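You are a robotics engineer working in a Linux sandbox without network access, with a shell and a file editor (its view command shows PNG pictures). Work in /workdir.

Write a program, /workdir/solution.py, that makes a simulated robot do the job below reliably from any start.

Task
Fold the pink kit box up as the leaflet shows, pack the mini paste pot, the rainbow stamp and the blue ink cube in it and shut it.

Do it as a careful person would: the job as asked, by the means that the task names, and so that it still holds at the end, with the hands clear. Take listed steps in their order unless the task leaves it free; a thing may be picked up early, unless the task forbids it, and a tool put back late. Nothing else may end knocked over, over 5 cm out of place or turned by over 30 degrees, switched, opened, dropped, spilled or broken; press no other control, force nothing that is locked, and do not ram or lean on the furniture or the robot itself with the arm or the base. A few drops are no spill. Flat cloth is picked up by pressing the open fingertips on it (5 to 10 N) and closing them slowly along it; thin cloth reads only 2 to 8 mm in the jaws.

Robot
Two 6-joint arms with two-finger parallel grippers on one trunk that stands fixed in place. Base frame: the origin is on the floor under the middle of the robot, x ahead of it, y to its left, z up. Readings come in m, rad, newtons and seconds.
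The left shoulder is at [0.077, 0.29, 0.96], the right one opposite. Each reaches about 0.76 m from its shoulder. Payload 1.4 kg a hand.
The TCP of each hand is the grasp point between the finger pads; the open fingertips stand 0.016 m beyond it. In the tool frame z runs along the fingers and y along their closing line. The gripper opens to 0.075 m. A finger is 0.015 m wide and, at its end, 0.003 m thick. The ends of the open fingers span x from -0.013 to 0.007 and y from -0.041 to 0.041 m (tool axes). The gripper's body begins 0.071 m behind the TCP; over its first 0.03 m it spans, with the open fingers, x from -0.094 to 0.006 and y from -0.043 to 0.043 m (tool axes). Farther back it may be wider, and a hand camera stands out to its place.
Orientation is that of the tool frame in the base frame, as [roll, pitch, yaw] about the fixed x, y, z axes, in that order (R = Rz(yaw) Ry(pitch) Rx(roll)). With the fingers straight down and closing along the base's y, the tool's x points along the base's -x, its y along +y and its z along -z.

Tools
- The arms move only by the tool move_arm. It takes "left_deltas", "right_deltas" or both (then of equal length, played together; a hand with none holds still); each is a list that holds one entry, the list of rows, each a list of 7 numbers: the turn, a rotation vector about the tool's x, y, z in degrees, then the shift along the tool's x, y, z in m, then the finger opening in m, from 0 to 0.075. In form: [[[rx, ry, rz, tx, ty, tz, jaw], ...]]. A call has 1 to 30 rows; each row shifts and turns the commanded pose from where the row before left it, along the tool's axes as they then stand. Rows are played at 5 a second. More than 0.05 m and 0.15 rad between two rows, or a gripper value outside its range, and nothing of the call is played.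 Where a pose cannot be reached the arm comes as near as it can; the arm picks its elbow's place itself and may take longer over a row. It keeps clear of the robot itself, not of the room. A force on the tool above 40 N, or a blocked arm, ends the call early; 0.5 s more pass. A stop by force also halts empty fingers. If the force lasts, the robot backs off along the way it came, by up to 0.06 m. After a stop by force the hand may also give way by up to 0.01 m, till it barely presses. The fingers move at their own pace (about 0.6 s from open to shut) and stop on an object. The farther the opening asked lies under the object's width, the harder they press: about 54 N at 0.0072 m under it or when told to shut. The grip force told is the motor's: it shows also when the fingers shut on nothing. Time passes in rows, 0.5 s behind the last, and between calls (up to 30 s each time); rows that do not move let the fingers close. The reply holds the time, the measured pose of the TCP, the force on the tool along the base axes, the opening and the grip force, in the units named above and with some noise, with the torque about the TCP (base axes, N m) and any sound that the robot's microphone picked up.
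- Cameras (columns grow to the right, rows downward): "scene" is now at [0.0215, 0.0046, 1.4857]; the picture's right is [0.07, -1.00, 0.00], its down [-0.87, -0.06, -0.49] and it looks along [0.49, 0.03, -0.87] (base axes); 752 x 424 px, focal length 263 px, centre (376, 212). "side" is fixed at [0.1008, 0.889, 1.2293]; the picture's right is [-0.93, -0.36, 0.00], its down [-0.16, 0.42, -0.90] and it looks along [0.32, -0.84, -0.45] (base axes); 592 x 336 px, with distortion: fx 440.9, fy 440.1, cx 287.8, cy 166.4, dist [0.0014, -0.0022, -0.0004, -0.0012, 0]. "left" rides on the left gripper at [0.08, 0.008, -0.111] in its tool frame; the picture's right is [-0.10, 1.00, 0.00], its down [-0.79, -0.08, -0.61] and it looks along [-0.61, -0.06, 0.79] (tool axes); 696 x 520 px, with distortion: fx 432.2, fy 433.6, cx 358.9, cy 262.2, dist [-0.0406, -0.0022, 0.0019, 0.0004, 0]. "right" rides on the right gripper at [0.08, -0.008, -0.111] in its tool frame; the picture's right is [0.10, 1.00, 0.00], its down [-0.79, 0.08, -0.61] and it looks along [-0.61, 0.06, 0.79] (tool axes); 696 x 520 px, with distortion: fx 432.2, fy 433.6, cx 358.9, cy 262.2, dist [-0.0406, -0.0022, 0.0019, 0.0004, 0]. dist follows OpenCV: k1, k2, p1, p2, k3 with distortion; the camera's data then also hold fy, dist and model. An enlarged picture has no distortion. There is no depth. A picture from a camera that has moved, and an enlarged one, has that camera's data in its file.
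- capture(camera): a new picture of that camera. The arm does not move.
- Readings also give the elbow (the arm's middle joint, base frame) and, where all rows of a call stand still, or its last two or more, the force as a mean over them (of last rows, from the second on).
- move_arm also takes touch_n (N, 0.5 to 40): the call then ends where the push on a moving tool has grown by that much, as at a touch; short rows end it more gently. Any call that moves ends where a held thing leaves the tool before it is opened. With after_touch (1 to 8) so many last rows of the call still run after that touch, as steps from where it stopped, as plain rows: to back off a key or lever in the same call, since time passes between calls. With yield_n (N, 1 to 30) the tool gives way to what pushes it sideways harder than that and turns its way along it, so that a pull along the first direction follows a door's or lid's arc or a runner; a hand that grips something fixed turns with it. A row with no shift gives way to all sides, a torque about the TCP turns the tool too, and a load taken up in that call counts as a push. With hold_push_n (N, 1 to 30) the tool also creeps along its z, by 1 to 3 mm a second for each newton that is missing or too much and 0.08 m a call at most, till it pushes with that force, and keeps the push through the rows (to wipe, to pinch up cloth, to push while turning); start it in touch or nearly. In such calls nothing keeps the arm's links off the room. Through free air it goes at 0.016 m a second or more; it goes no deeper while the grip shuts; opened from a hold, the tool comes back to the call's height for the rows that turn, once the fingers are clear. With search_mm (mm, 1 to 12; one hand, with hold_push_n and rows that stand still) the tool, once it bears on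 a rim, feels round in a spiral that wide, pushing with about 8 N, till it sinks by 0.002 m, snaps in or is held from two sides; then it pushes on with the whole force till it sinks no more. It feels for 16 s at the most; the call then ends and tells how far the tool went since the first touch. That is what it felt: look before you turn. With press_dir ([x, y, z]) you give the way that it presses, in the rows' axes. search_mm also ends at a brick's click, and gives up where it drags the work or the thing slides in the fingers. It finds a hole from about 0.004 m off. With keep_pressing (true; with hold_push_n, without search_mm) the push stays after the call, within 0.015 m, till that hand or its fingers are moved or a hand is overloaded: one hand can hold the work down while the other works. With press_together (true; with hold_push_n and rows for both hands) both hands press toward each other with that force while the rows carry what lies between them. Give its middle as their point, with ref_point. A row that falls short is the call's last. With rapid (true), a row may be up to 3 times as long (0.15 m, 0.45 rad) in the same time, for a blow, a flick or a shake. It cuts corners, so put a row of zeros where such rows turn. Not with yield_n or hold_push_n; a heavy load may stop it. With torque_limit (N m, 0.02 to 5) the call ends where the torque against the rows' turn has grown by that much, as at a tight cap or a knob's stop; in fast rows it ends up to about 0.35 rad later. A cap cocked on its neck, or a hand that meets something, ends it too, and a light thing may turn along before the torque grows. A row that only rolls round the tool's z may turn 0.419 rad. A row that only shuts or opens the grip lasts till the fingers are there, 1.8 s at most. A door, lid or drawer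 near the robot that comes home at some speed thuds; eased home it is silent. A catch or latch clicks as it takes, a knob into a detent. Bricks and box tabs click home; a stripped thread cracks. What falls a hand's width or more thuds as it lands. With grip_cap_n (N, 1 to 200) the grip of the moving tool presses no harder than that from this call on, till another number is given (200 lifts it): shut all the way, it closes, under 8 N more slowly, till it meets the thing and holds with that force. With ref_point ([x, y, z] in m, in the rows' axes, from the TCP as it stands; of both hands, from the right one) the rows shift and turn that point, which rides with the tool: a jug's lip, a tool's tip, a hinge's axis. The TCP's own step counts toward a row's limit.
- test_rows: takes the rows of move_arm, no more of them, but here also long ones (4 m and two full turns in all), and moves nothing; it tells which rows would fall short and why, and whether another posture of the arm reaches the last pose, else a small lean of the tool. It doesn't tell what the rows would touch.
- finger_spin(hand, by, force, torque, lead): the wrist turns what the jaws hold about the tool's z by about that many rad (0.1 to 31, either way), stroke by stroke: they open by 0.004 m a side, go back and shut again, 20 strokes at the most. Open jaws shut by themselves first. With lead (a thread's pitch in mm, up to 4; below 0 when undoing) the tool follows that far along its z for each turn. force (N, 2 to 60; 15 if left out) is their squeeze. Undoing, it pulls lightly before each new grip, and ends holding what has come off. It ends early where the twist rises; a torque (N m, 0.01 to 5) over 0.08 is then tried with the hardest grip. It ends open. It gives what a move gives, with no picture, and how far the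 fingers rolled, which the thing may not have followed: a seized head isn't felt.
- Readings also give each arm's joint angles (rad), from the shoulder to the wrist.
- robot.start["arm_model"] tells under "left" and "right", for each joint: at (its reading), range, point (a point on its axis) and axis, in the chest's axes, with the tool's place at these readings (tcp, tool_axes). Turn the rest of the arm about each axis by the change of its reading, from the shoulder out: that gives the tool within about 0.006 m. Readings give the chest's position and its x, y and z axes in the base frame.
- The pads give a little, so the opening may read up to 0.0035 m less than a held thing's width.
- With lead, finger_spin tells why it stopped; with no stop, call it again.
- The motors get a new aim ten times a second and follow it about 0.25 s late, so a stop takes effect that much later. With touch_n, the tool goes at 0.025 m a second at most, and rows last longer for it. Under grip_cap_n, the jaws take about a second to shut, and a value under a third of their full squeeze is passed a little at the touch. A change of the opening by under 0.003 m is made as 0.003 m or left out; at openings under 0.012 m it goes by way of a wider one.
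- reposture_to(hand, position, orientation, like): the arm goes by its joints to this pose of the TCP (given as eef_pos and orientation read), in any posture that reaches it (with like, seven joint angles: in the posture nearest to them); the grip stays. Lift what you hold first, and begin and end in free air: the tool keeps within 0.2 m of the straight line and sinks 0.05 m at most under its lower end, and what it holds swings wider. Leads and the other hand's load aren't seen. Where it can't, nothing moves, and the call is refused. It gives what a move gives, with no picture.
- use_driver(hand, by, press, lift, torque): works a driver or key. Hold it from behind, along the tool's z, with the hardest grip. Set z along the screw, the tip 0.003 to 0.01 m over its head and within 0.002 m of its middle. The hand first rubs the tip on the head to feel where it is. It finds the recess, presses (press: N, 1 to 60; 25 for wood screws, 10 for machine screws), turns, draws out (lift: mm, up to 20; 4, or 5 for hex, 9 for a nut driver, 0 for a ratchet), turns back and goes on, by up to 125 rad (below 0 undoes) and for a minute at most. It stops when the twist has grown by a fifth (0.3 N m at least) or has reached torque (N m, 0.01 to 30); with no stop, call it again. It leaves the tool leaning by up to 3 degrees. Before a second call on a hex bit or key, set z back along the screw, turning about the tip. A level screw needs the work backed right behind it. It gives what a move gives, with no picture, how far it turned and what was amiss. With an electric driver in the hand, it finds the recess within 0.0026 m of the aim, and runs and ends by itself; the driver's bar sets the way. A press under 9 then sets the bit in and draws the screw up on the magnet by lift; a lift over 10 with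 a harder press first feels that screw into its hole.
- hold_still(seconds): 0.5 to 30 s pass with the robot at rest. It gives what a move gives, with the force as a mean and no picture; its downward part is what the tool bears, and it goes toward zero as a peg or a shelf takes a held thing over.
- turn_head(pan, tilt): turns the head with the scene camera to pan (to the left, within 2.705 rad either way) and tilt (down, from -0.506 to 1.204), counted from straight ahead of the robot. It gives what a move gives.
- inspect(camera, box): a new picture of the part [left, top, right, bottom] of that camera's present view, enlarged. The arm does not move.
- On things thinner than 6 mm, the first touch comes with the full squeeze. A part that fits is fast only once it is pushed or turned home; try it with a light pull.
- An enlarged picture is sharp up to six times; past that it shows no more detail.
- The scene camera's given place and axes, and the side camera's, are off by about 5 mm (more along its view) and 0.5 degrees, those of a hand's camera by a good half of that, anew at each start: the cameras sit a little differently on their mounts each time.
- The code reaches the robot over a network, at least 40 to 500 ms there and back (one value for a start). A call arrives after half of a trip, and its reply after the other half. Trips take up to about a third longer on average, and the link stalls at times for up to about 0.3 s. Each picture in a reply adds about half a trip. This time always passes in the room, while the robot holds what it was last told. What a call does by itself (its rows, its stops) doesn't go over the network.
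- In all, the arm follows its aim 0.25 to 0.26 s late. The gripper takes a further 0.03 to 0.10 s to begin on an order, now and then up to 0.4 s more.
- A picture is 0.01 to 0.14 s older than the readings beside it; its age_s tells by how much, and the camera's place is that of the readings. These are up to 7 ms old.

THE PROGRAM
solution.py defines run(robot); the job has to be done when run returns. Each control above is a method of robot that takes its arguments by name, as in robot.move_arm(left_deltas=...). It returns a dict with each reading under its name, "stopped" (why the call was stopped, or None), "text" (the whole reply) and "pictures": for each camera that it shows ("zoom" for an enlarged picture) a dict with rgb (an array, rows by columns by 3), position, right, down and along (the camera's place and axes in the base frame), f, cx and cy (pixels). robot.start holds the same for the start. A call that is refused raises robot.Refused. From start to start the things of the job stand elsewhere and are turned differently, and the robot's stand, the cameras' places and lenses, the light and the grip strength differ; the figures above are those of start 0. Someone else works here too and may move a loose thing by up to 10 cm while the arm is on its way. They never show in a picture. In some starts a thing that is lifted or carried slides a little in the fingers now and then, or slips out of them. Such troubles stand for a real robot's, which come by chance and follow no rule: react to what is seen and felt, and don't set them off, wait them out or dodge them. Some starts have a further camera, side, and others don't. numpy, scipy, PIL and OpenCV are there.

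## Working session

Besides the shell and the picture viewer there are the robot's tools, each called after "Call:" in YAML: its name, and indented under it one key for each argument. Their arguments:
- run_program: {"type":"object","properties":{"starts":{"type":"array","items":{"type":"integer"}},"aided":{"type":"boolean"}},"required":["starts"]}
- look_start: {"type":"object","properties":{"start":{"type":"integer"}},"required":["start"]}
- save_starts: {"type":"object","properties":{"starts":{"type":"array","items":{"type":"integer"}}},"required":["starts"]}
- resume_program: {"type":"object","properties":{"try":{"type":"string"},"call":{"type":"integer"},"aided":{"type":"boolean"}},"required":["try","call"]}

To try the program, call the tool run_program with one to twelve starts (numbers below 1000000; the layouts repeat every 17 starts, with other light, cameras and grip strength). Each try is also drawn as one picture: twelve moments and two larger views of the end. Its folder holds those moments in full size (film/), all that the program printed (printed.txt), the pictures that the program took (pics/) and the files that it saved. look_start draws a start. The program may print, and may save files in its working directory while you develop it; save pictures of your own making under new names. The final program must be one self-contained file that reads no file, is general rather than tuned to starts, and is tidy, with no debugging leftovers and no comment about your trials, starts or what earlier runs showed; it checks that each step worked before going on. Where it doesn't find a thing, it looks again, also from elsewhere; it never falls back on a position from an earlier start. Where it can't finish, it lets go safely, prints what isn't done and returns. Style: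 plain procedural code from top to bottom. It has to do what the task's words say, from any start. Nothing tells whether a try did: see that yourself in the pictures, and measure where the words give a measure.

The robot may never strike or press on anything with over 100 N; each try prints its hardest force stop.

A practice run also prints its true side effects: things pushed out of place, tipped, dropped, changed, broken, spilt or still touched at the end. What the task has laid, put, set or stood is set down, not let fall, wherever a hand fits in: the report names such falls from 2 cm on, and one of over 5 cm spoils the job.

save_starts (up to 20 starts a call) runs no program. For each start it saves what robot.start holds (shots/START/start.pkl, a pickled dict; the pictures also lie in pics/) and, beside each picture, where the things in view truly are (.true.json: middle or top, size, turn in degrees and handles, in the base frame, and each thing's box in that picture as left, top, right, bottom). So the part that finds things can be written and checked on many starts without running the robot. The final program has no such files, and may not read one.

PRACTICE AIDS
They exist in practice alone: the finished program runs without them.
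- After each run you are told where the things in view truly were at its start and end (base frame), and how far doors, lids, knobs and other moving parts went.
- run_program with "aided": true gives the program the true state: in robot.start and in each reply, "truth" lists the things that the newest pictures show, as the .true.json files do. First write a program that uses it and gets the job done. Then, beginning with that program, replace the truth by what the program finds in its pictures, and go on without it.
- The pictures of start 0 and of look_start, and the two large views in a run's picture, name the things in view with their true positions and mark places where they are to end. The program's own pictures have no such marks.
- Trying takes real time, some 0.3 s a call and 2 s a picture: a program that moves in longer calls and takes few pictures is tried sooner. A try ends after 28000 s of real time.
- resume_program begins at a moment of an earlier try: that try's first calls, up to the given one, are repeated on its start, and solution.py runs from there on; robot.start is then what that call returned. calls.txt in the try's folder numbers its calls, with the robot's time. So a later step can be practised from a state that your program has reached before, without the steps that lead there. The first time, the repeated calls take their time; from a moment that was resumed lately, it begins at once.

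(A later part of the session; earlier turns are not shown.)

```bash
cd /workdir && cat dev/act.py dev/dbg.py dev/dumps.py dev/shots.py
```

```text
# ---- moves -----------------------------------------------------------------------------
def posture(h, G):
    a = S['arm'][h]; return ik(a, G, quick_ik(h, G)[0])[0]
def joint_path(qs, step=0.08):
    out = []
    for a, b in zip(qs[:-1], qs[1:]):
        n = int(np.abs(b - a).max() / step) + 1; out += [a + (b - a) * i / n for i in range(1, n + 1)] + [b]
    return np.array(out[:-1])
def travel(h, G, jaw=None):
    """Swing through free air to the pose G, by way of other postures where something stands between."""
    a = S['arm'][h]; jaw = a['jaw'] if jaw is None else jaw; near = cloud(); rival = swept(other(h), aim(other(h)), S['arm'][other(h)]['jaw'])
    def clearance(Q, least=-1):
        P = fkb(a, Q); balls = arm_balls(P, quick_ik(h, P)[2], jaw)
        fixed = np.minimum(room_gap(h, Q, P, balls), balls[:, TIPS, 2].min(1) - S['board'][2, 3] - 0.004)
        if (fixed < least).any(): return fixed
        gap, apart = gaps(P, balls, jaw, near, rival).T
        return np.minimum.reduce([fixed + np.maximum(0, fixed - 0.003), gap, apart / 2 - 0.007])
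    def about(q):
        M = fk(a, q); R = M[:3, :3]
        home = Y * np.sign(a['pt'][0][1])
        C = [moved(poses(turn, M[:3, 3]), dz * Z + dy * home - back * R[:, 2]) for dy, back in ((0, 0), (0, 0.05), (0.12, 0)) for dz in (0, 0.05, 0.11, 0.18) for turn in (R, R @ Rv(rv(R.T @ DOWN) / 2))]
        Q = np.vstack([quick_ik(h, np.array(C[2:] + [REST[h]]))[0], q + np.random.default_rng(0).normal(size=(80, 6)) * [0.35, 0.3, 0.3, 0.3, 0.3, 0.4]])
        return [v for v in Q if margin(a, v) > 0.07 and 0.2 < v[4] < 2.9 and clearance(v[None])[0] > 0.015][:30]
    nodes = [a['aim'], posture(h, G)]; ends = clearance(np.array(nodes)); known = {}
    def price(i, j):
        if (i, j) not in known:
            Q = joint_path([nodes[i], nodes[j]], 0.04); own = (ends - 0.002 + 0.02 * np.maximum(0, cdist(Q, nodes[:2], 'chebyshev') - 0.2)).min(1)
            gap = clearance(Q, np.minimum(0.003, own))
            known[i, j] = 200 * max(0, (np.minimum(0.02, own) - gap).max()) if (gap >= np.minimum(0.003, own)).all() else np.inf
        return known[i, j]
    way = [0, 1]; score = price(0, 1)
    if score > 0:
        nodes += about(nodes[0]); n = len(nodes); nodes += about(nodes[1]); far = cdist(*[np.array(nodes) * [2, 2, 2, 1, 1, 0.5]] * 2, 'chebyshev') + 0.1; score += far[0, 1]
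        ways = [[0, i, 1] for i in range(2, len(nodes))] + [[0, i, j, 1] for i in range(2, n) for j in range(n, len(nodes))]
        for w in sorted(ways, key=lambda w: far[w[:-1], w[1:]].sum()):
            total = far[w[:-1], w[1:]].sum()
            for i, j in [(w[0], w[1]), (w[-2], w[-1]), (w[1], w[2])][:len(w) - 1]:
                if total < score: total += price(i, j)
            if total < score: way, score = w, total
    if score == np.inf: note('ends', ends, len(nodes)); raise Trouble('the %s hand finds no free way' % h)
    if jaw < a['jaw'] - 0.003: grip(**{h: jaw})
    run_joints({h: list(joint_path([nodes[i] for i in way]))}, {h: jaw}, True)
def leave(h, skip=()):
    """Draw a hand away from the box along the freest straight line."""
    A = aim(h); jaw = S['arm'][h]['jaw']; near = cloud(skip)
    a, b, d = grid([-0.8, -0.4, 0, 0.4, 0.8], [-0.8, -0.4, 0, 0.4, 0.8], [0.05, 0.08]); way = np.c_[a, b, -np.ones(len(a))] @ A[:3, :3].T
    way = np.vstack([way, way + Z]); way *= np.r_[d, d][:, None] / np.linalg.norm(way, axis=1)[:, None]
    G = moved(A, way[:, None] * np.array([0.15, 0.3, 0.5, 0.75, 1])[:, None]); gap = hand_gap(G, jaw, near[np.linalg.norm(near - A[:3, 3], axis=1) < 0.25])
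    cost = (np.maximum(0, [0.004, 0.006, 0.01, 0.015, 0.025] - gap) * [600, 400, 200, 100, 100]).sum(1) + np.where(way[:, 2] < 0, np.inf, 0) + 0.3 * np.tile(np.hypot(a, b), 2)
    line(**{h: G[choose('draw back', h, G, jaw, cost, need=-0.01, near=near), -1]})
def rest(h):
    if np.abs(aim(h) - REST[h]).max() > 0.01: travel(h, REST[h])
REST = {'left': T(DOWN, [0.25, 0.46, 1.0]), 'right': T(DOWN, [0.25, -0.33, 1.0])}
def on_board(P):
    """How far the points lie inside the board's rim."""
    return (BOARD - np.abs(tf(inv(S['board']), P)[..., :2])).min(-1)
BOARD = np.array([0.16, 0.4])
def crease(name):
    """A point on a panel's crease, the way out from it, the way along it, and the panel's width; all in the flat frame."""
    _, at, out, shape = PANELS[name]; width = ((np.array(shape) - at) @ out).max(); out = np.r_[out, 0]
    return np.r_[at, CARD / 2], out, np.cross(out, Z), width
def panel(name):
    return S['things'][name] if name in SIZES else frames(S['B'], S['ang'])[name]
def look_again(name, *hands, most=0.02):
    """Look from close by; gives the shift that a plan for this panel or thing needs."""
    was = panel(name); look(*hands); off = np.linalg.norm(tf(panel(name), DOTS[name]) - tf(was, DOTS[name]), axis=1).max()
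    if off > most: raise Trouble('the %s lies %.0f mm from where it was expected' % (name, 1000 * off))
    return panel(name) @ inv(was)
def pin_plan(h, name, rival, states=()):
    """Where shut fingers best hold a flat panel down, clear of the other arm's coming motion."""
    R, lean = stances(49); at, out, along, _ = crease(name)
    s, r, k = grid(np.arange(-2, 3) * 0.025, np.arange(-2, 3) * 0.025 if name == 'floor' else [0.02, 0.028], range(len(R))); k = k.astype(int)
    P = tf(panel_path(name, [state()])[0], at + s[:, None] * along + r[:, None] * out + CARD / 2 * Z); G = poses(R[k], P + 0.003 * Z, BALL); G = np.stack([moved(G, 0.075 * Z), G], 1)
    apart = cdist(G[:, 1, :3, :3] @ [-0.03, 0, -0.11] + G[:, 1, :3, 3], rival[::3, :3]).min(1) if len(rival) else 1
    cost = lean[k] / 40 + 6 * np.hypot(s, r) + 25 * np.maximum(0, 0.17 - apart) + np.where(on_board(P) < 0.012, np.inf, 0)
    i, score = best(h, G, 0, cost, [cloud([name]), np.vstack([cloud([name], *s) for s in [state(), *states]])], rival=rival)
    return G[i], score
def with_pin(hands, G, jaw, cost, near, states=(), name='floor'):
    """The best of the motions G that leaves the other hand room to hold a panel: score, hand, index and the other hand's poses."""
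    found = (np.inf, None, 0, None); body = (G[:, G.shape[1] // 2] @ [-0.044, 0, -0.15, 1])[:, 1] - S['B'][1, 3]
    for h in hands:
        across = np.maximum(0, 0.15 + body * (1 if h == 'right' else -1)); tried = set()
        for shy in (2, 12, 40):
            i, score = best(h, G, jaw, cost + shy * across, near, 0.002, [], 30); score -= shy * across[i]
            if score >= found[0] or i in tried: continue
            P, more = pin_plan(other(h), name, swept(h, G[i], jaw), states); tried.add(i)
            if score + more < found[0]: found = (score + more, h, i, P)
    return found
def pin(h, G, force=16):
    line(**{h: moved(G[1], 0.008 * Z)}, step=0.02); line(**{h: G[1]}, step=0.004); line(**{h: [G[1]] * 3}, push={h: -force * Z})
def unpin(h):
    line(**{h: [aim(h)] * 3}); line(**{h: moved(aim(h), 0.075 * Z)}, step=0.02)
BALL = np.array([0.001, 0, 0.0125])
def pinches(name, along, depth, slant):
    """Grips on a panel's faces, in the flat frame: `along` its crease, `depth` from it, fingers at a slant; both ways round."""
    at, out, axis, _ = crease(name); along, depth, slant, flip = grid(along, depth, slant, [0, 180])
    R = turns(Z, slant) @ np.array([axis, Z, -out]).T @ turns(Z, flip)
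    return poses(R, at + along[:, None] * axis + depth[:, None] * out), along, depth, slant
def state(B=None, ang={}):
    return (S['B'] if B is None else B), {**S['ang'], **ang}
def panel_path(name, states):
    return np.array([frames(B, ang)[name] for B, ang in states])
def hold_motions(name, states, grips):
    """Motions that take a panel as it now is and bring it through the states, and the points that they have to keep clear of."""
    states = [state()] + states; G = panel_path(name, states) @ grips[:, None]
    return np.concatenate([backed(G[:, :1], 0.05), G], 1), [cloud(FRONT if name in FRONT else [name], *s) for s in states[:1] + states]
def can_follow(h, states):
    name, held = S['held'][h]; G, near = hold_motions(name, states, held[None])
    return best(h, G[:, 1:], 0.006, 0, near[1:], 0.001)[1] < 6
def grasp(h, name, G, jaw=0.03, most=0.02):
    travel(h, backed(G, 0.045), jaw); G = look_again(name, h, most=most) @ G
    line(**{h: backed(G, 0.032)}); settle(h, tol=0.0015); line(**{h: G}, step=0.007); settle(h, tol=0.0015)
    grip(**{h: 0}); took(h, name); rep(h, 'held')
def hold(wall, states, hands=H, y=None):
    """Have a wall in a grip that can bring the box through the states; a grip that will not do is changed."""
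    for h in list(S['held']):
        if can_follow(h, states): return h
        let_go(h); rest(h); look()
    grips, cost = wall_grips(wall); G, near = hold_motions(wall, states, grips)
    if y is not None: cost = cost + 25 * np.abs(grips[:, 1, 3] - y)
    (i, score), h = min([(best(h, G, 0.012, cost, near, 0.002, []), h) for h in hands], key=lambda plan: plan[0][1]); note('hold', wall, h, score)
    if score == np.inf: raise Trouble('no hand finds a grip on the ' + wall)
    rest(other(h)); grasp(h, wall, G[i, 1])
    return h
def follow(states, push={}, step=0.012, turn=4):
    """Bring the box through the states with the hands that hold it."""
    ways = {h: [] for h in S['held']}
    for B, ang in states:
        n = int(max(abs(ang[k] - S['ang'][k]) for k in ang) / 8 + np.degrees(np.linalg.norm(rv(B[:3, :3].T @ S['B'][:3, :3]))) / 8) + 1
        mid = [(T(S['B'][:3, :3] @ Rv(rv(S['B'][:3, :3].T @ B[:3, :3]) * t), S['B'][:3, 3] * (1 - t) + B[:3, 3] * t), {k: S['ang'][k] * (1 - t) + ang[k] * t for k in ang}) for t in np.arange(1, n + 1) / n]
        for h, (name, held) in S['held'].items(): ways[h] += list(panel_path(name, mid) @ held)
        S['B'], S['ang'] = B, dict(ang)
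    line(step=step, turn=turn, push=push, **ways)
def let_go(h):
    name = S['held'].pop(h)[0]; line(**{h: [aim(h)] * 2}); grip(**{h: 0.024}); leave(h)
def dwell(seconds):
    if not S.get('fake'): take(S['robot'].hold_still(seconds=seconds)); S['calls'] += 1
def bear(h, push, way):
    """Add to a hand's push until its fingertip has truly come as far along `way` as it is aimed."""
    for _ in range(4):
        short = -miss(h) @ way
        if abs(short) < 0.001: break
        push = push + way * np.clip(200 * short + 0.5 * np.sign(short), -2, 2); line(**{h: [aim(h)] * 2}, push={h: push})
    return push
def unit(v):
    return v / np.maximum(1e-9, np.linalg.norm(v, axis=-1, keepdims=True))
def dot(a, b):
    return (a * b).sum(-1, keepdims=True)
def sweep_plans(ear, end):
    """Motions in which shut fingers come down beside an ear of an upright side and push it round to `end`."""
    at, out, axis, width = crease(ear); deg = np.linspace(S['ang'][ear], end, 10); states = [state(ang={ear: a}) for a in deg]; F = panel_path(ear, states)
    R, lean = stances(43, 8); high = 0.009 * np.sign(F[0, 2, :3] @ axis); r, k = grid([0.032, 0.041], range(len(R))); k = k.astype(int); R, lean = R[k], lean[k]
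    n = F[:, :3, 2]; face = np.einsum('sij,nj->nsi', F[:, :3, :3], at + r[:, None] * out + high * axis) + F[:, :3, 3]
    up = -R[:, None, :, 2]; slope = np.maximum(0, -dot(R[:, None, :, 0], n)); over = np.maximum(0, dot(up, n))
    ball = face - (0.005 + 0.017 * slope + 0.018 * over) * n; start = ball[:, :1] - 0.012 * n[0]
    G = poses(R[:, None], np.concatenate([start + 0.05 * up, start, ball], 1), BALL)
    cost = lean / 40 + 50 * (0.041 - r) + 2 * slope.max((1, 2)) + 3 * slope[:, -1, 0] + 3 * over.max((1, 2))
    return G, cost, n * np.minimum(1.2, (deg - deg[0]) / 25)[:, None], n, states
def fold_ear(ear, end):
    """Push an ear well past its place and keep it there a while, as the other hand holds the box by its floor or its front wall."""
    G, cost, push, way, states = sweep_plans(ear, end); some = [0, 1, 5, 8, 11]; P = None
    near = [cloud()] * 2 + [cloud([ear], *states[j - 2]) for j in some[2:]]
    if S['held']: h = 'left'; i, score = best(h, G[:, some], 0, cost, near, 0.002)
    else: score, h, i, P = with_pin(H, G[:, some], 0, cost, near, states[-1:])
    if score == np.inf: raise Trouble('the hands find no way to fold the ' + ear)
    G, g = G[i], other(h); note('sweep', ear, h, score)
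    if S.get('dry'): S['ang'][ear] = 0.56 * end; return
    if P is not None: rest(g)
    travel(h, G[0], 0)
    if P is not None: travel(g, P[0], 0)
    D = look_again(PANELS[ear][0], h); G = D @ G
    if P is not None: pin(g, moved(P, (D @ P[1] - P[1])[:3, 3] * [1, 1, 0]))
    line(**{h: G[1]}); settle(h, tol=0.0015); line(**{h: list(G[2:])}, step=1, push={h: push}); rep(h, 'end')
    bear(h, push[-1], way[-1]); rep(h, 'borne'); dwell(5)
    back = [j for j in range(8, -1, -1) if states[j + 1][1][ear] > 0.56 * end - 8]
    line(**{h: list(G[2:][back])}, step=1, push={h: push[back] * np.linspace(0.7, 0, len(back))[:, None]})
    S['ang'][ear] = 0.56 * end; line(**{h: backed(aim(h), 0.045)}, step=0.015)
    if P is not None: unpin(g)
    rest(h)
def raised(name, deg, wall):
    """The state in which a panel lies where it is and the rest of the box is turned up about its crease; a held side stays upright."""
    ang = {**S['ang'], name: deg}; B = frames(S['B'], S['ang'])[name] @ inv(frames(np.eye(4), ang)[name])
    if wall.endswith('side') and name.endswith('side'): ang[wall] = 75 - 0.8 * deg
    return moved(B, max(0, S['board'][2, 3] - tf(B, DOTS['floor'])[:, 2].min()) * Z), ang
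def prefold(name, walls, deg):
    """Give a flat panel its first bend: one hand holds it down while the other lifts the rest of the box by a wall."""
    def plan(hands, wall, grips, cost):
        for most in range(deg, 43, -8):
            states = [raised(name, a, wall) for a in np.linspace(S['ang'][name], most, 7)]; G, near = hold_motions(wall, states[2::2], grips)
            score, h, i, P = with_pin(hands, G, 0.012, cost, near, states[2::2], name)
            if score < 7: break
        return score + (deg - most) / 6, h, wall, G[i, 1], P, states, most
    plans = [plan([h], wall, held[None], np.zeros(1)) for h, (wall, held) in S['held'].items()]
    if not plans or plans[0][0] > 8:
        for h, (wall, _) in list(S['held'].items()): bend(h, wall); rest(h); look()
        plans = [plan(H, wall, *wall_grips(wall)) for wall in walls]
    score, h, wall, G, P, states, most = min(plans, key=lambda p: p[0]); g = other(h); kept = 0.52 * most; note('prefold', name, h, wall, score, most)
    if score == np.inf: raise Trouble('the hands find no way to lift the ' + name)
    if S.get('dry'): S['ang'][name] = kept; return
    rest(g); was = S['B']
    if h not in S['held']: grasp(h, wall, G)
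    travel(g, P[0], 0); look_again(name, g); D = S['B'] @ inv(was)
    states = [raised(name, a, wall) for a in np.linspace(S['ang'][name], most, 7)]; took(h, wall)
    pin(g, moved(P, (D @ P[1] - P[1])[:3, 3] * [1, 1, 0])); follow(states); rep(h, 'raised'); dwell(2)
    follow([s for s in states[-2::-1] if s[1][name] > kept] + [raised(name, kept, wall)]); unpin(g); rest(g)
    follow([(B, {**ang, name: kept}) for B, ang in states[::-1] if ang[name] < kept]); rep(h, 'down')
    return h
import sys; sys.path.insert(0, "/workdir/dev")
def note(*a):
    if S.get('verbose', 1): print(*[round(float(x), 3) if isinstance(x, (float, np.floating)) else x for x in a])
def from_truth(t):
    t = {a['name'].replace('pink kit box ', '').replace('lid flap', 'flap'): a for a in t}
    for n in PANELS:
        if n in t and 'now' in t[n]: S['ang'][n] = t[n]['now']
    if 'pink kit box' in t:
        b = t['pink kit box']; B0 = T(rot(Z, b['yaw']), [*b['centre'][:2], b['centre'][2] - 0.001]); flat = b['tilt'] == 0 and b['centre'][2] < 0.7395
        if flat: B0[2, 3] = 0.738
        ns = [n for n in PANELS if n in t and 'pivot' in t[n]]; mk = lambda x: B0 @ T(Rv(x[:3] * [1 - flat, 1 - flat, 1]), x[3:] * [1, 1, 1 - flat])
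        def res(x):
            F = frames(mk(x), S['ang']); out = list(tf(mk(x), [0, 0, CARD / 2]) - b['centre'])
            for n in ns:
                d = tf(inv(F[PANELS[n][0]]), t[n]['pivot']) - np.r_[PANELS[n][1], CARD / 2]; c = np.cross(np.r_[PANELS[n][2], 0], Z)
                out += list(d - c * (d @ c) * ('ear' in n or 'wing' in n))
            return np.r_[out, x * 1e-3]
        S['B'] = mk(least_squares(res, np.zeros(6)).x)
    if 'black project board' in t:
        b = t['black project board']; S['board'] = T(rot(Z, b['yaw'] + 90), [*b['centre'][:2], 0.738])
    for n in ('mini paste pot', 'rainbow stamp', 'blue ink cube'):
        if n in t: S['things'][n] = T(rot(Z, t[n]['yaw']), np.array(t[n]['centre']) - SIZES[n][2] / 2 * Z)
def close_up(P):
    p = S['scene']; uv = pix(p, tf(inv(campose(p)), P)); h, w = p['rgb'].shape[:2]; lo, hi = uv.min(0) - 12, uv.max(0) + 12
    half = max((hi - lo)[0] / w, (hi - lo)[1] / h, 1 / 6) / 2 * np.array([w, h]); half = np.minimum(half, [w / 2, h / 2]); c = np.clip((lo + hi) / 2, half, [w, h] - half); S['calls'] += 1
    r = S['robot'].inspect(camera='scene', box=[int(v) for v in (*(c - half), *(c + half))]); z = dict(r['pictures']['zoom']); z['camera'] = 'scene'; z['truth'] = r.get('truth')
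    z['q'] = {h: S['arm'][h]['q'].copy() for h in H}; z['gap'] = {h: S['r'][h + '_finger_gap'] for h in H}
    return z
def look(*hands):
    if S.get('fake'): return
    prior = (S['B'], dict(S['ang']), dict(S['things']), dict(S['held'])); pics = [close_up(cloud()[:-1])] + [snap(h) for h in hands]
    from_truth(sum([p['truth'] or [] for p in pics], []))
    if S.get('dump'):
        import traceback
        for p in pics: p['png'] = cv2.imencode('.png', p.pop('rgb'))[1]
        pickle.dump(dict(pics=pics, prior=prior, post=(S['B'], dict(S['ang']), dict(S['things'])), arm=S['arm'], board=S['board'], who=[t.name for t in traceback.extract_stack()][-5:-1]), open('/workdir/data/%s_%04d.pkl' % (S['dump'], S['calls']), 'wb'))
def mark(what):
    if S.get('fake') or S.get('marked') == S['calls']: return
    S['marked'] = S['calls']; print('OK', what, S['calls'], ' '.join('%s=%.0f' % (''.join(w[0] for w in n.split()), a) for n, a in S['ang'].items() if abs(a) > 2), '%.0fs' % (time.time() - S.get('t0', 0)))
    pickle.dump(({k: v for k, v in S.items() if k not in ('robot', 'log')}, S['robot'].start if 'start' not in S else S['start'], {}), open('/workdir/state/%s_%d.pkl' % (S.get('dump'), S['calls']), 'wb'))
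def which(robot):
    import shots
    p = np.array([a for a in robot.start['truth'] if a['name'] == 'pink kit box'][0]['centre'])
    return int(np.argmin([np.linalg.norm(p - shots.truth(s)['pink kit box']['centre']) for s in range(17)]))
def rep(h, tag='', at=TIP):
    if not S.get('fake') and tag in S.get('reps', [tag]): print(tag, *(miss(h) * 1e3).round(0).astype(int), 'F', *force(h).round(0).astype(int), 'g%.0f' % (1e3 * S['r'][h + '_finger_gap']), ' '.join(w for w in angles().split() if w.split('=')[0] in S.get('show', '').split() or not S.get('show')))
def begin(s):
    import sys; sys.path.insert(0, '/workdir/dev'); import shots
    S.update(ang={n: 0.0 for n in PANELS}, things={}, held={}, spring=20, s=s); from_truth(shots.truth(s).values())
class Fake:
    def __init__(self, s):
        import shots; self.start = shots.start(s)
def fake(s):
    global send, settle
    def send(cmds, **kw):
        for h, c in cmds.items():
            a = S['arm'][h]; a['cmd'], a['jaw'] = c[-1]; a['q'] = a['aim']; S['r'][h + '_finger_gap'] = a['jaw']
        S['rows'] = S.get('rows', 0) + len(c)
    def settle(*a, **k): pass
    S.clear(); setup(Fake(s)); begin(s); S['fake'] = 1
def save_(tag):
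    if not S.get('fake'): save('a%d%s' % (S['s'], tag))
def guard(f, *a):
    import traceback
    try: f(*a)
    except Trouble as e:
        print('TROUBLE', e, [t.name for t in traceback.extract_tb(e.__traceback__)][1:]); save('trouble')
def offline(name):
    fake(0); load(S['robot'], name); S['fake'] = 1
def survey(h='left'):
    rest(other(h)); view(h, tf(S['B'], [0, 0.05, 0]))
    if not S.get('fake'): from_truth(snap('scene')['truth'] + snap(h)['truth']); print(angles(h))
def why(h, G, jaw, cost, near, n=4):
    q, room, c = quick_ik(h, G); print('reach', (room.min(1) > 0.07).sum(), 'of', len(G), 'per pose', (room > 0.07).sum(0)); cost = cost + 0 * room[:, 0]
    ok = np.flatnonzero(room.min(1) > 0.07)
    if not len(ok): i = room.min(1).argmax(); print(np.degrees(q[i]).round(), room[i]); return
    for i in ok[np.argsort(cost[ok])][:n]:
        b = arm_balls(G[i], c[i], jaw); sets = near if isinstance(near, list) else [near] * G.shape[1]
        print(i, 'room', room[i].min().round(2), 'fixed', (room_gap(h, q[i], G[i], b) * 1e3).round(), 'near', [round(1e3 * float(hand_gap(g, j, P))) for g, j, P in zip(G[i], np.broadcast_to(jaw, len(sets)), sets)])
def spy():
    global with_pin
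    old = with_pin
    def with_pin(hands, G, jaw, cost, near, *a):
        r = old(hands, G, jaw, cost, near, *a)
        if r[0] == np.inf:
            for h in hands: why(h, G, jaw, cost, near)
        return r
def spy2():
    global choose
    old = choose
    def choose(what, h, G, jaw, cost=0, near=None, need=0.004, rival=None):
        try: i = old(what, h, G, jaw, cost, near, need, rival); print('  dir', G[i, -1, :3, 2].round(2), 'x', G[i, -1, :3, 0].round(2)); return i
        except Trouble:
            q, room, c = quick_ik(h, G); ok = np.flatnonzero(room.min(1) > .07); res = []; print('reach', len(ok), 'of', len(G), (room > .07).sum(0))
            if near is None: near = cloud()
            if rival is None: rival = swept(other(h), aim(other(h)), S['arm'][other(h)]['jaw'])
            for i in ok[:400]:
                b = arm_balls(G[i], c[i], jaw); g, ap = gaps(G[i], b, jaw, near, rival).min(0); fx = room_gap(h, q[i], G[i], b).min()
                res.append((round(min(g, ap - .02, fx) * 1e3), 'gap', round(g * 1e3), 'apart', round(ap * 1e3), 'fixed', round(1e3 * fx), G[i, -1, :3, 2].round(2).tolist(), G[i, -1, :3, 0].round(2).tolist(), G[i, -1, :3, 3].round(2).tolist()))
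            [print(*r) for r in sorted(res)[::-1][:4]]; raise
import pickle,cv2,numpy as np,glob
def dump(name):
    d=pickle.load(open(name if '/' in name else '/workdir/data/%s.pkl'%name,'rb'))
    for p in d['pics']: p['rgb']=cv2.imdecode(p.pop('png'),1)
    return d
import json,glob,pickle
def truth(s):
    t={}
    for f in glob.glob('/workdir/shots/%d/pics/*.true.json'%s):
        d=json.load(open(f))
        for a in (d if isinstance(d,list) else d['things']): t[a['name']]=a
    return t
def start(s): return pickle.load(open('/workdir/shots/%d/start.pkl'%s,'rb'))
```

```bash
cd /workdir && cat dev/job1.py dev/job2.py
```

```text
# ---- the sides --------------------------------------------------------------------------
def overhang(y):
    return -BOARD[0] - tf(inv(S['board']) @ S['B'], np.stack([0 * y - 0.1332, y, 0 * y], -1))[..., 0]
def slide_blank(way):
    """Draw the blank toward the robot by its far edge."""
    B = S['B']; y, lean, out = grid(np.arange(-0.08, 0.095, 0.015), np.arange(0, 50, 6), [0.005, 0.008, 0.012]); jaw = 0.05
    R = B[:3, :3] @ turns(Y, -lean) @ DOWN; at = [0.004, 0, 0.016]; P = lambda x, z, dy=0: tf(B, np.c_[x + 0 * y, y + dy, z + 0 * y])
    G = np.stack([poses(R, P(0.1332 + out, 0.035), at), poses(R, P(0.1332 + out, 0), at), poses(R, P(0.1352 - way, 0), at)], 1)
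    inside = np.minimum(on_board(P(0.1332 + out, 0, -jaw / 2)), on_board(P(0.1332 + out, 0, jaw / 2)))
    cost = lean / 30 + 15 * np.abs(y - 0.04) + 150 * (0.012 - out) + np.where(inside < 0.002, np.inf, 0)
    plans = {h: best(h, G, jaw, cost, cloud(PANELS), rival=[]) for h in H}; h = min(H, key=lambda h: plans[h][1])
    if plans[h][1] == np.inf: raise Trouble('no hand reaches the far edge of the blank')
    i = plans[h][0]; G = G[i]; note('slide', h, way, y[i], lean[i], out[i]); rest(other(h)); travel(h, G[0], jaw)
    G = look_again('floor', h, most=0.006) @ G; B = S['B']
    line(**{h: moved(G[1], 0.005 * Z)}); settle(h); line(**{h: [G[1]] * 3}, push={h: -4 * Z}); push = B[:3, :3] @ [-3, 0, -4]; goal = G[2]
    for _ in range(3):
        line(**{h: goal}, step=0.004, push={h: push}); short = (tf(here(h), at) - tf(G[2], at)) @ B[:3, 0]
        if short < 0.004: break
        goal = moved(goal, -min(short, 0.012) * B[:3, 0])
    line(**{h: [moved(here(h), 0.004 * Z)] * 2}); line(**{h: moved(aim(h), 0.04 * Z)}, step=0.02)
    S['B'] = moved(B, -way * B[:3, 0])
LIFT_JAW = 0.04
def lift_plans():
    """Motions in which the inner face of the outer finger raises the near side by its overhanging edge."""
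    B = S['B']; y, lean, slant, flip = grid(np.arange(-0.06, 0.061, 0.02), [11, 16, 21], np.arange(-36, 37, 12), [0, 180])
    R = B[:3, :3] @ turns(Y, -lean) @ turns(X, slant) @ turns(Z, 90 + flip) @ DOWN
    at = np.c_[0 * y + 0.001, -np.sign(R[:, :, 1] @ B[:3, 0]) * LIFT_JAW / 2, 0 * y + 0.0095]
    t = np.radians((90 - lean)[:, None] * np.linspace(0, 1, 13)); x = -0.081 - 0.0525 * np.c_[np.full((len(y), 2), 1.15), np.cos(t)]
    z = np.c_[0 * y + 0.04, 0 * y, 0.0525 * np.sin(t)] + 0.0005
    G = poses(R[:, None], tf(B, np.stack([x, y[:, None] + 0 * x, z], -1)), at[:, None])
    cost = (21 - lean) / 15 + np.abs(slant) / 30 + 10 * np.abs(y) + np.where(overhang(y) < 0.009, np.inf, 60 * np.maximum(0, 0.015 - overhang(y)))
    return G, cost, lean, y
def lift_near_side(G, lean, P):
    h = 'right'; travel(h, G[0], LIFT_JAW); travel('left', P[0], 0); G = look_again('floor', h, most=0.006) @ G; B = S['B']; pin('left', P, 18)
    line(right=moved(G[1], 0.008 * Z)); settle(h); line(right=G[1], step=0.003)
    t = np.radians(np.linspace(0, 90 - lean, 13)); squeeze = np.minimum(7.5, 4.5 * np.tan(np.maximum(0, np.radians(68 - lean) - t))); bend = np.minimum(2.8, 10 * t)
    F = np.c_[squeeze * np.cos(t) + bend * np.sin(t), 0 * t, bend * np.cos(t) - squeeze * np.sin(t)] @ B[:3, :3].T
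    line(right=G[2], step=0.002, push={h: F[0] / 3}); line(right=[G[2]] * 3, push={h: F[0]})
    line(right=list(G[3:]), step=0.02, push={h: F[1:]}); rep(h, 'up')
    S['ang']['left side'] = 90 - lean; deep = backed(G[-1], -0.02)
    line(right=deep, step=0.004, push={h: F[-1] / 2 + 2 * deep[:3, 2]}); rep(h, 'deep')
    line(right=moved(deep, np.sign(G[0, :3, 1] @ B[:3, 0]) * G[0, :3, 1] * (0.001 - LIFT_JAW / 2)), step=0.0041, jaws={h: [0.032, 0.024, 0.016, 0, 0]}, push={h: F[-1] / 2})
    grip(right=0); took(h, 'left side'); rep(h, 'shut'); unpin('left'); rest('left')
def took(h, name):
    """Note how a hand, as it truly stands, holds a panel."""
    a = S['arm'][h]; a['aim'] = a['q']; a['push'] = np.zeros(3)
    if S['r'][h + '_finger_gap'] < 0.0005 and not S.get('fake'): S['held'].pop(h, None); raise Trouble('the %s hand holds nothing of the %s' % (h, name))
    G = inv(panel(name)) @ aim(h); y = Z * np.sign(G[2, 1])
    S['held'][h] = (name, poses(Rv(np.cross(G[:3, 1], y)) @ G[:3, :3], np.r_[G[:2, 3], CARD / 2 + 0.0023 * (name == 'front wall')]))
def wall_grips(name):
    G, along, depth, slant = pinches(name, np.arange(-0.06, 0.061, 0.015), [0.036], np.arange(-50, 51, 10))
    if name == 'front wall': G = moved(G, 0.0023 * Z)
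    return G, np.abs(slant) / 40 + 8 * np.abs(along)
def capture_plans(name, gain):
    """Motions in which open jaws come over a side's edge, steeper than it by `gain` degrees, and bend it up as they shut."""
    grips, along, _, slant = pinches(name, np.arange(-0.06, 0.061, 0.015), [0.04], np.arange(-50, 51, 10)); end = S['ang'][name] + gain
    edge = np.r_[np.array(PANELS[name][2]) * 0.1332, CARD / 2]; jaws = np.linspace(0.027 * np.tan(np.radians(gain)), 0, 6)
    E = (S['B'] @ fold(name, end - np.degrees(np.arctan(jaws / 0.027))) @ np.r_[edge, 1])[:, :3]; F = S['B'] @ fold(name, end)
    G = moved((F @ grips)[:, None], E - E[-1] + F[:3, 2] * jaws[:, None] / 2)
    return np.concatenate([backed(G[:, :1], 0.045), G], 1), grips, np.abs(slant) / 35 + 10 * np.abs(along), jaws
def capture_plan(name, hands, gains, states):
    """The best way to take a side and bring it through the states: score, hand, gain, poses and openings."""
    found = (np.inf,); near = [cloud([name, 'floor'])] * 3 + [cloud([name], *s) for s in states]; F = panel_path(name, states)
    for gain in gains:
        G, grips, cost, jaws = capture_plans(name, gain); P = np.concatenate([G[:, [0, 1, -1]], F @ grips[:, None]], 1); cost = cost + gain / 12
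        for h in hands:
            if gain / 12 > found[0]: break
            i, score = best(h, P, np.r_[[jaws[0] + 0.016] * 2, np.full(1 + len(F), 0.004)], cost, near, 0.002, None if len(hands) == 1 else [], 30)
            if score < found[0]: found = (score, h, gain, G[i], jaws)
    return found
def capture(name, h, gain, G, jaws):
    travel(h, G[0], np.clip(jaws[0] + 0.016, 0.03, 0.075)); G = look_again(name, h, most=0.01) @ G
    line(**{h: backed(G[1], 0.03)}); settle(h, tol=0.0015); line(**{h: G[1]}, step=0.006); settle(h, tol=0.002); rep(h, 'over')
    if gain > 5: line(**{h: list(G[1:])}, step=1, jaws={h: np.where(jaws < 0.012, 0, jaws)})
    grip(**{h: 0}); S['ang'][name] += gain; took(h, name); rep(h, 'captured')
def fold_side(name):
    """Take a side and turn it as far past upright as an arm can."""
    for end in (140, 125, 110):
        score, *plan = capture_plan(name, H, range(0, 31, 6), [state(ang={name: a}) for a in (90, (90 + end) / 2, end)])
        if score < 10: break
    else: raise Trouble('no hand finds a way to fold the ' + name)
    note('side', name, end, score, *plan[:2])
    if S.get('dry'): S['ang'][name] = 0.57 * end; return
    rest(other(plan[0])); capture(name, *plan); bend(plan[0], name); rest(plan[0])
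def tipped(B, s, deg, lift=0, pivot=0.081):
    """The box's pose with its side s raised by turning it about the other crease."""
    return moved(B @ poses(rot(Y, -s * deg), np.array([-s * pivot, 0, 0]), [-s * pivot, 0, 0]), lift * Z)
def seesaw_plans():
    """Motions in which shut fingers press the overhanging edge down, so that the blank tips up; and the blank's pose then."""
    B = S['B']; ends = overhang(np.array([-0.08, 0.08])); deg = np.degrees(np.arcsin(0.008 / max(ends.max(), 0.012))) - 2
    up = S['board'] @ tipped(np.eye(4), 1, deg, 0, BOARD[0]) @ inv(S['board']) @ B
    R, lean = stances(25); y, k = grid(np.arange(-0.07, 0.071, 0.02), range(len(R))); k = k.astype(int); P = np.c_[0 * y - 0.1285, y, 0 * y + CARD]
    G = poses(R[k, None], np.stack([tf(B, P) + 0.04 * Z, tf(B, P), tf(up, P), tf(B, P) + 0.03 * Z, tf(B, P) + [0.02, -0.15, 0.06]], 1) + 0.0035 * Z, BALL)
    return G, lean[k] / 20 + 200 * (ends.max() - overhang(y)) + 8 * np.abs(y + 0.03), up
def first_side():
    """Slide the blank over the board's edge, then get hold of one side: the near one by its edge, or else the far one by tipping it up."""
    def plans():
        G, cost, lean, _ = lift_plans(); score, _, i, P = with_pin(['right'], G[:, [0, 1, 8, 14]], LIFT_JAW, cost, cloud(PANELS))
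        note('lift', score); return score, G[i], lean[i], P
    def after(way):
        B = S['B']; S['B'] = moved(B, -way * S['board'][:3, 0]); score = plans()[0]; S['B'] = B
        return score
    for _ in range(6):
        score, *plan = plans(); way = 0.016 - overhang(np.array(-0.04))
        if score < 7: lift_near_side(*plan); return 'right'
        if way < 0.004 or after(way) > 6:
            way = 0.018 - overhang(np.array([-0.08, 0.08])).max()
            if way < 0.003: break
        slide_blank(way); rest('left'); rest('right'); look()
    else: raise Trouble("the blank does not slide over the board's edge")
    G, cost, up = seesaw_plans(); B = S['B']; skip = ['left side', 'left front ear', 'left back ear']
    G = G[choose('tip the blank up', 'right', G, 0, cost, [cloud(skip)] * 2 + [cloud(skip, up)] * 3)]
    travel('right', G[0], 0); look_again('floor', 'right', most=0.004); line(right=moved(G[1], 0.006 * Z)); settle('right'); line(right=[G[1], G[2]], step=0.002, push={'right': -3 * Z}); line(right=[G[2]] * 3, push={'right': -6 * Z})
    S['B'] = up; rep('right', 'tipped'); look()
    score, *plan = capture_plan('right side', ['left'], range(36, 69, 4), [state(ang={'right side': 75})]); note('capture', score, *plan[:2])
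    if score == np.inf: raise Trouble('the left hand finds no way to take the far side')
    capture('right side', *plan)
    line(right=[aim('right')] * 2); line(right=list(G[3:])); rest('right')
    return 'left'
def placement():
    """Where the box is best folded: square to the robot, on the board, and clear of what stands about."""
    x, y, yaw = grid(np.arange(0.35, 0.46, 0.01), np.arange(-0.04, 0.2, 0.01), np.arange(18, 37, 3))
    B = poses(turns(Z, yaw), np.c_[x, y, 0 * x + S['board'][2, 3]]); at = lambda P: np.array(P) @ np.swapaxes(B[:, :3, :3], 1, 2) + B[:, None, :3, 3]
    inside = on_board(at([[0.081, 0.02, 0], [-0.081, 0.02, 0], [0, -0.0845, 0], [0, 0.0845, 0]])).min(1)
    u, v, _ = tf(inv(S['board']), at([[0.1222, 0.276, 0], [0.0615, 0.3422, 0], [0.1332, -0.14, 0], [0.1332, 0.14, 0], [-0.0615, 0.3422, 0]])).T
    P = np.einsum('nji,nkj->nki', B[:, :3, :3], np.array([M[:3, 3] for M in S['things'].values()]) - B[:, None, :3, 3])
    crowded = (cdist(P.reshape(-1, 3)[:, :2], footprint([np.eye(4)])).min(1) < 0.041).reshape(len(B), -1).sum(1)
    cost = 0.5 * crowded + ((x - 0.385) / 0.025) ** 2 + ((y - 0.05) / 0.04) ** 2 + ((yaw - 24) / 6) ** 2 + np.where((inside < 0.012) | (u.max(0) > 0.19) | (v.max(0) > 0.42), np.inf, 0)
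    note('place', *[v[cost.argmin()] for v in (x, y, yaw)])
    return B[cost.argmin()]
def carry(wall, B):
    """Take the box by a wall and set it down at B."""
    ang = {wall: max(S['ang'][wall], 75)}
    states = [state(moved(S['B'], 0.008 * Z), ang), state(moved(B, 0.008 * Z), ang), state(B, ang)]
    for h in list(S['held']):
        if not can_follow(h, states): bend(h, wall); rest(h); look(); return carry(wall, B)
    h = hold(wall, states); follow(states); rep(h, 'placed')
def bend(h, name):
    """Turn the held side as far as the arm allows, bring it back to where it will stay, and let go."""
    for deg in range(144, 85, -6):
        if can_follow(h, [state(ang={name: a}) for a in (80, (80 + deg) / 2, deg)]): break
    note('bend', deg); follow([state(ang={name: deg})], {h: -5 * Z}); rep(h, 'bent'); dwell(8 if deg > 130 else 2)
    follow([state(ang={name: max(62, 0.56 * deg)})], {h: -2 * Z}); let_go(h); S['ang'][name] = 0.56 * deg
def view(h, target, far=0.3):
    """Bring a hand's camera over a point, with open fingers."""
    R, lean = stances(49); C = nominal_mount(h); aim_ = unit(C[:3, :3] @ [0, -0.2, 1]); way = R @ aim_
    G = poses(R, target - far * way, C[:3, 3])[:, None]; cost = 6 * (1 + way[:, 2]) + 0.2 * np.abs(quick_ik(h, G)[0][:, 0] - S['arm'][h]['aim']).max(1)
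    travel(h, G[choose('look', h, G, 0.075, cost, need=0.02), 0], 0.075)
# ---- the loose things --------------------------------------------------------------------
def thing_grips(name):
    """Grips from above in a thing's own frame, how far askew each may be set on, their cost, and the width between the fingers."""
    turn, lean, askew = grid(np.arange(0, 360, 15 if name == POT else 90), np.r_[-53, -50, np.arange(-48, 49, 6), 50, 53], [0] if name == POT else [-20, -10, 0, 10, 20])
    width = np.where(turn % 180, *SIZES[name][:2]); height = 0.013 + max(0, S['board'][2, 3] - S['things'][name][2, 3]); R = turns(Z, turn) @ turns(Y, lean) @ DOWN
    G = poses(R, height * Z - 0.012 * R[:, :, 2] * [1, 1, 0] * (np.abs(lean)[:, None] > 45), [-0.001, 0, 0.008])
    return G, poses(turns(Z, askew), 0 * G[:, :3, 3]), np.abs(lean) / 20 + np.abs(askew) / 12 + 50 * (width - 0.035), width, width + 0.024 + 0.0004 * np.abs(askew)
def shift_plan(name, spots, cost):
    """The best way to pick a thing up and set it on one of the spots: score, hand, poses for both ends, width and opening, and its new place."""
    grips, askew, price, width, jaw = thing_grips(name); near = cloud([name]); G = S['things'][name] @ askew @ grips; found = (np.inf,)
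    G = np.stack([moved(backed(G, 0.02), 0.07 * Z), backed(G, 0.045), G], 1)
    for h in H:
        ok = np.flatnonzero(quick_ik(h, G)[1].min(1) > 0.07); ok = ok[np.argsort(price[ok])[:80]]
        scores = price[ok] + np.array([best(h, G[i:i + 1], jaw[i], 0, near, 0.002, [])[1] for i in ok])
        for first, i in sorted(zip(scores, ok))[:14]:
            if first >= found[0]: break
            P = spots @ grips[i]; P = np.stack([moved(P, 0.085 * Z), P], 1); j, score = best(h, P, width[i] + 0.014, cost, near, 0.004, [], 20)
            if first + score < found[0]: found = (first + score, h, G[i], P[j], width[i], min(0.075, jaw[i]), spots[j])
    return found
def shift_thing(name, score, h=None, G=None, P=None, width=0, jaw=0, spot=None):
    if score == np.inf: raise Trouble('no hand finds a way to move the ' + name)
    note('move', name, h, score, np.degrees(np.arccos(-G[2, 2, 2])), spot[:2, 3].round(2))
    rest(other(h)); travel(h, G[1], jaw); G = look_again(name, h, most=0.008) @ G
    line(**{h: backed(G[2], 0.028)}); settle(h, tol=0.0015); line(**{h: G[2]}, step=0.007); settle(h, tol=0.002); squeeze(h, 15); rep(h, 'grip')
    if abs(S['r'][h + '_finger_gap'] - width) > 0.006 and not S.get('fake'): raise Trouble('the grip on the %s is amiss' % name)
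    line(**{h: G[0]}, step=0.015); S['things'][name] = moved(spot, -Z); travel(h, P[0]); S['things'][name] = spot
    line(**{h: moved(P[1], 0.008 * Z)}, step=0.015); settle(h, tol=0.002); line(**{h: moved(P[1], -0.002 * Z)}, step=0.004); rep(h, 'down')
    squeeze(h, 200, width + 0.014); line(**{h: P[0]}, step=0.015)
def footprint(boxes):
    return np.vstack([tf(B, DOTS[n]) for B in boxes for n in PANELS])[::2, :2]
def in_way(zone):
    return [name for name in SIZES if cdist([S['things'][name][:2, 3]], zone).min() < 0.04]
def set_aside(name, zone):
    """Move a thing away from where the flat blank is to go."""
    u, v, yaw = grid(np.arange(-0.135, 0.136, 0.015), np.arange(-0.375, 0.1, 0.015), np.arange(0, 360, 30))
    spots = S['board'] @ poses(turns(Z, yaw), np.c_[u, v, 0 * u]); room = cdist(spots[:, :2, 3], zone).min(1)
    apart = cdist(spots[:, :2, 3], [M[:2, 3] for n, M in S['things'].items() if n != name]).min(1); k = (room > 0.05) & (apart > 0.06)
    reach = np.maximum(0, cdist(spots[k, :2, 3], [S['arm'][h]['pt'][0][:2] for h in H]).min(1) - 0.42)
    shift_thing(name, *shift_plan(name, spots[k], 25 * (np.maximum(0, 0.09 - room[k]) + np.maximum(0, 0.09 - apart[k]) + reach)))
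def packed(name):
    return np.abs(tf(inv(S['B']), S['things'][name][:3, 3]))[:2].max() < 0.07
def pack(name):
    x, y, yaw = grid([-0.033, 0.033], [-0.028, 0.036], np.arange(0, 360, 15)); spots = S['B'] @ poses(turns(Z, yaw), np.c_[x, y, 0 * x + CARD])
    k = cdist(spots[:, :2, 3], [M[:2, 3] for n, M in S['things'].items() if n != name]).min(1) > 0.052
    plan = shift_plan(name, spots[k], np.abs((yaw[k] + 45) % 90 - 45) / 60)
    if plan[0] < 4.5: shift_thing(name, *plan)
    else: set_aside(name, cloud(SIZES)[:-1, :2])
```

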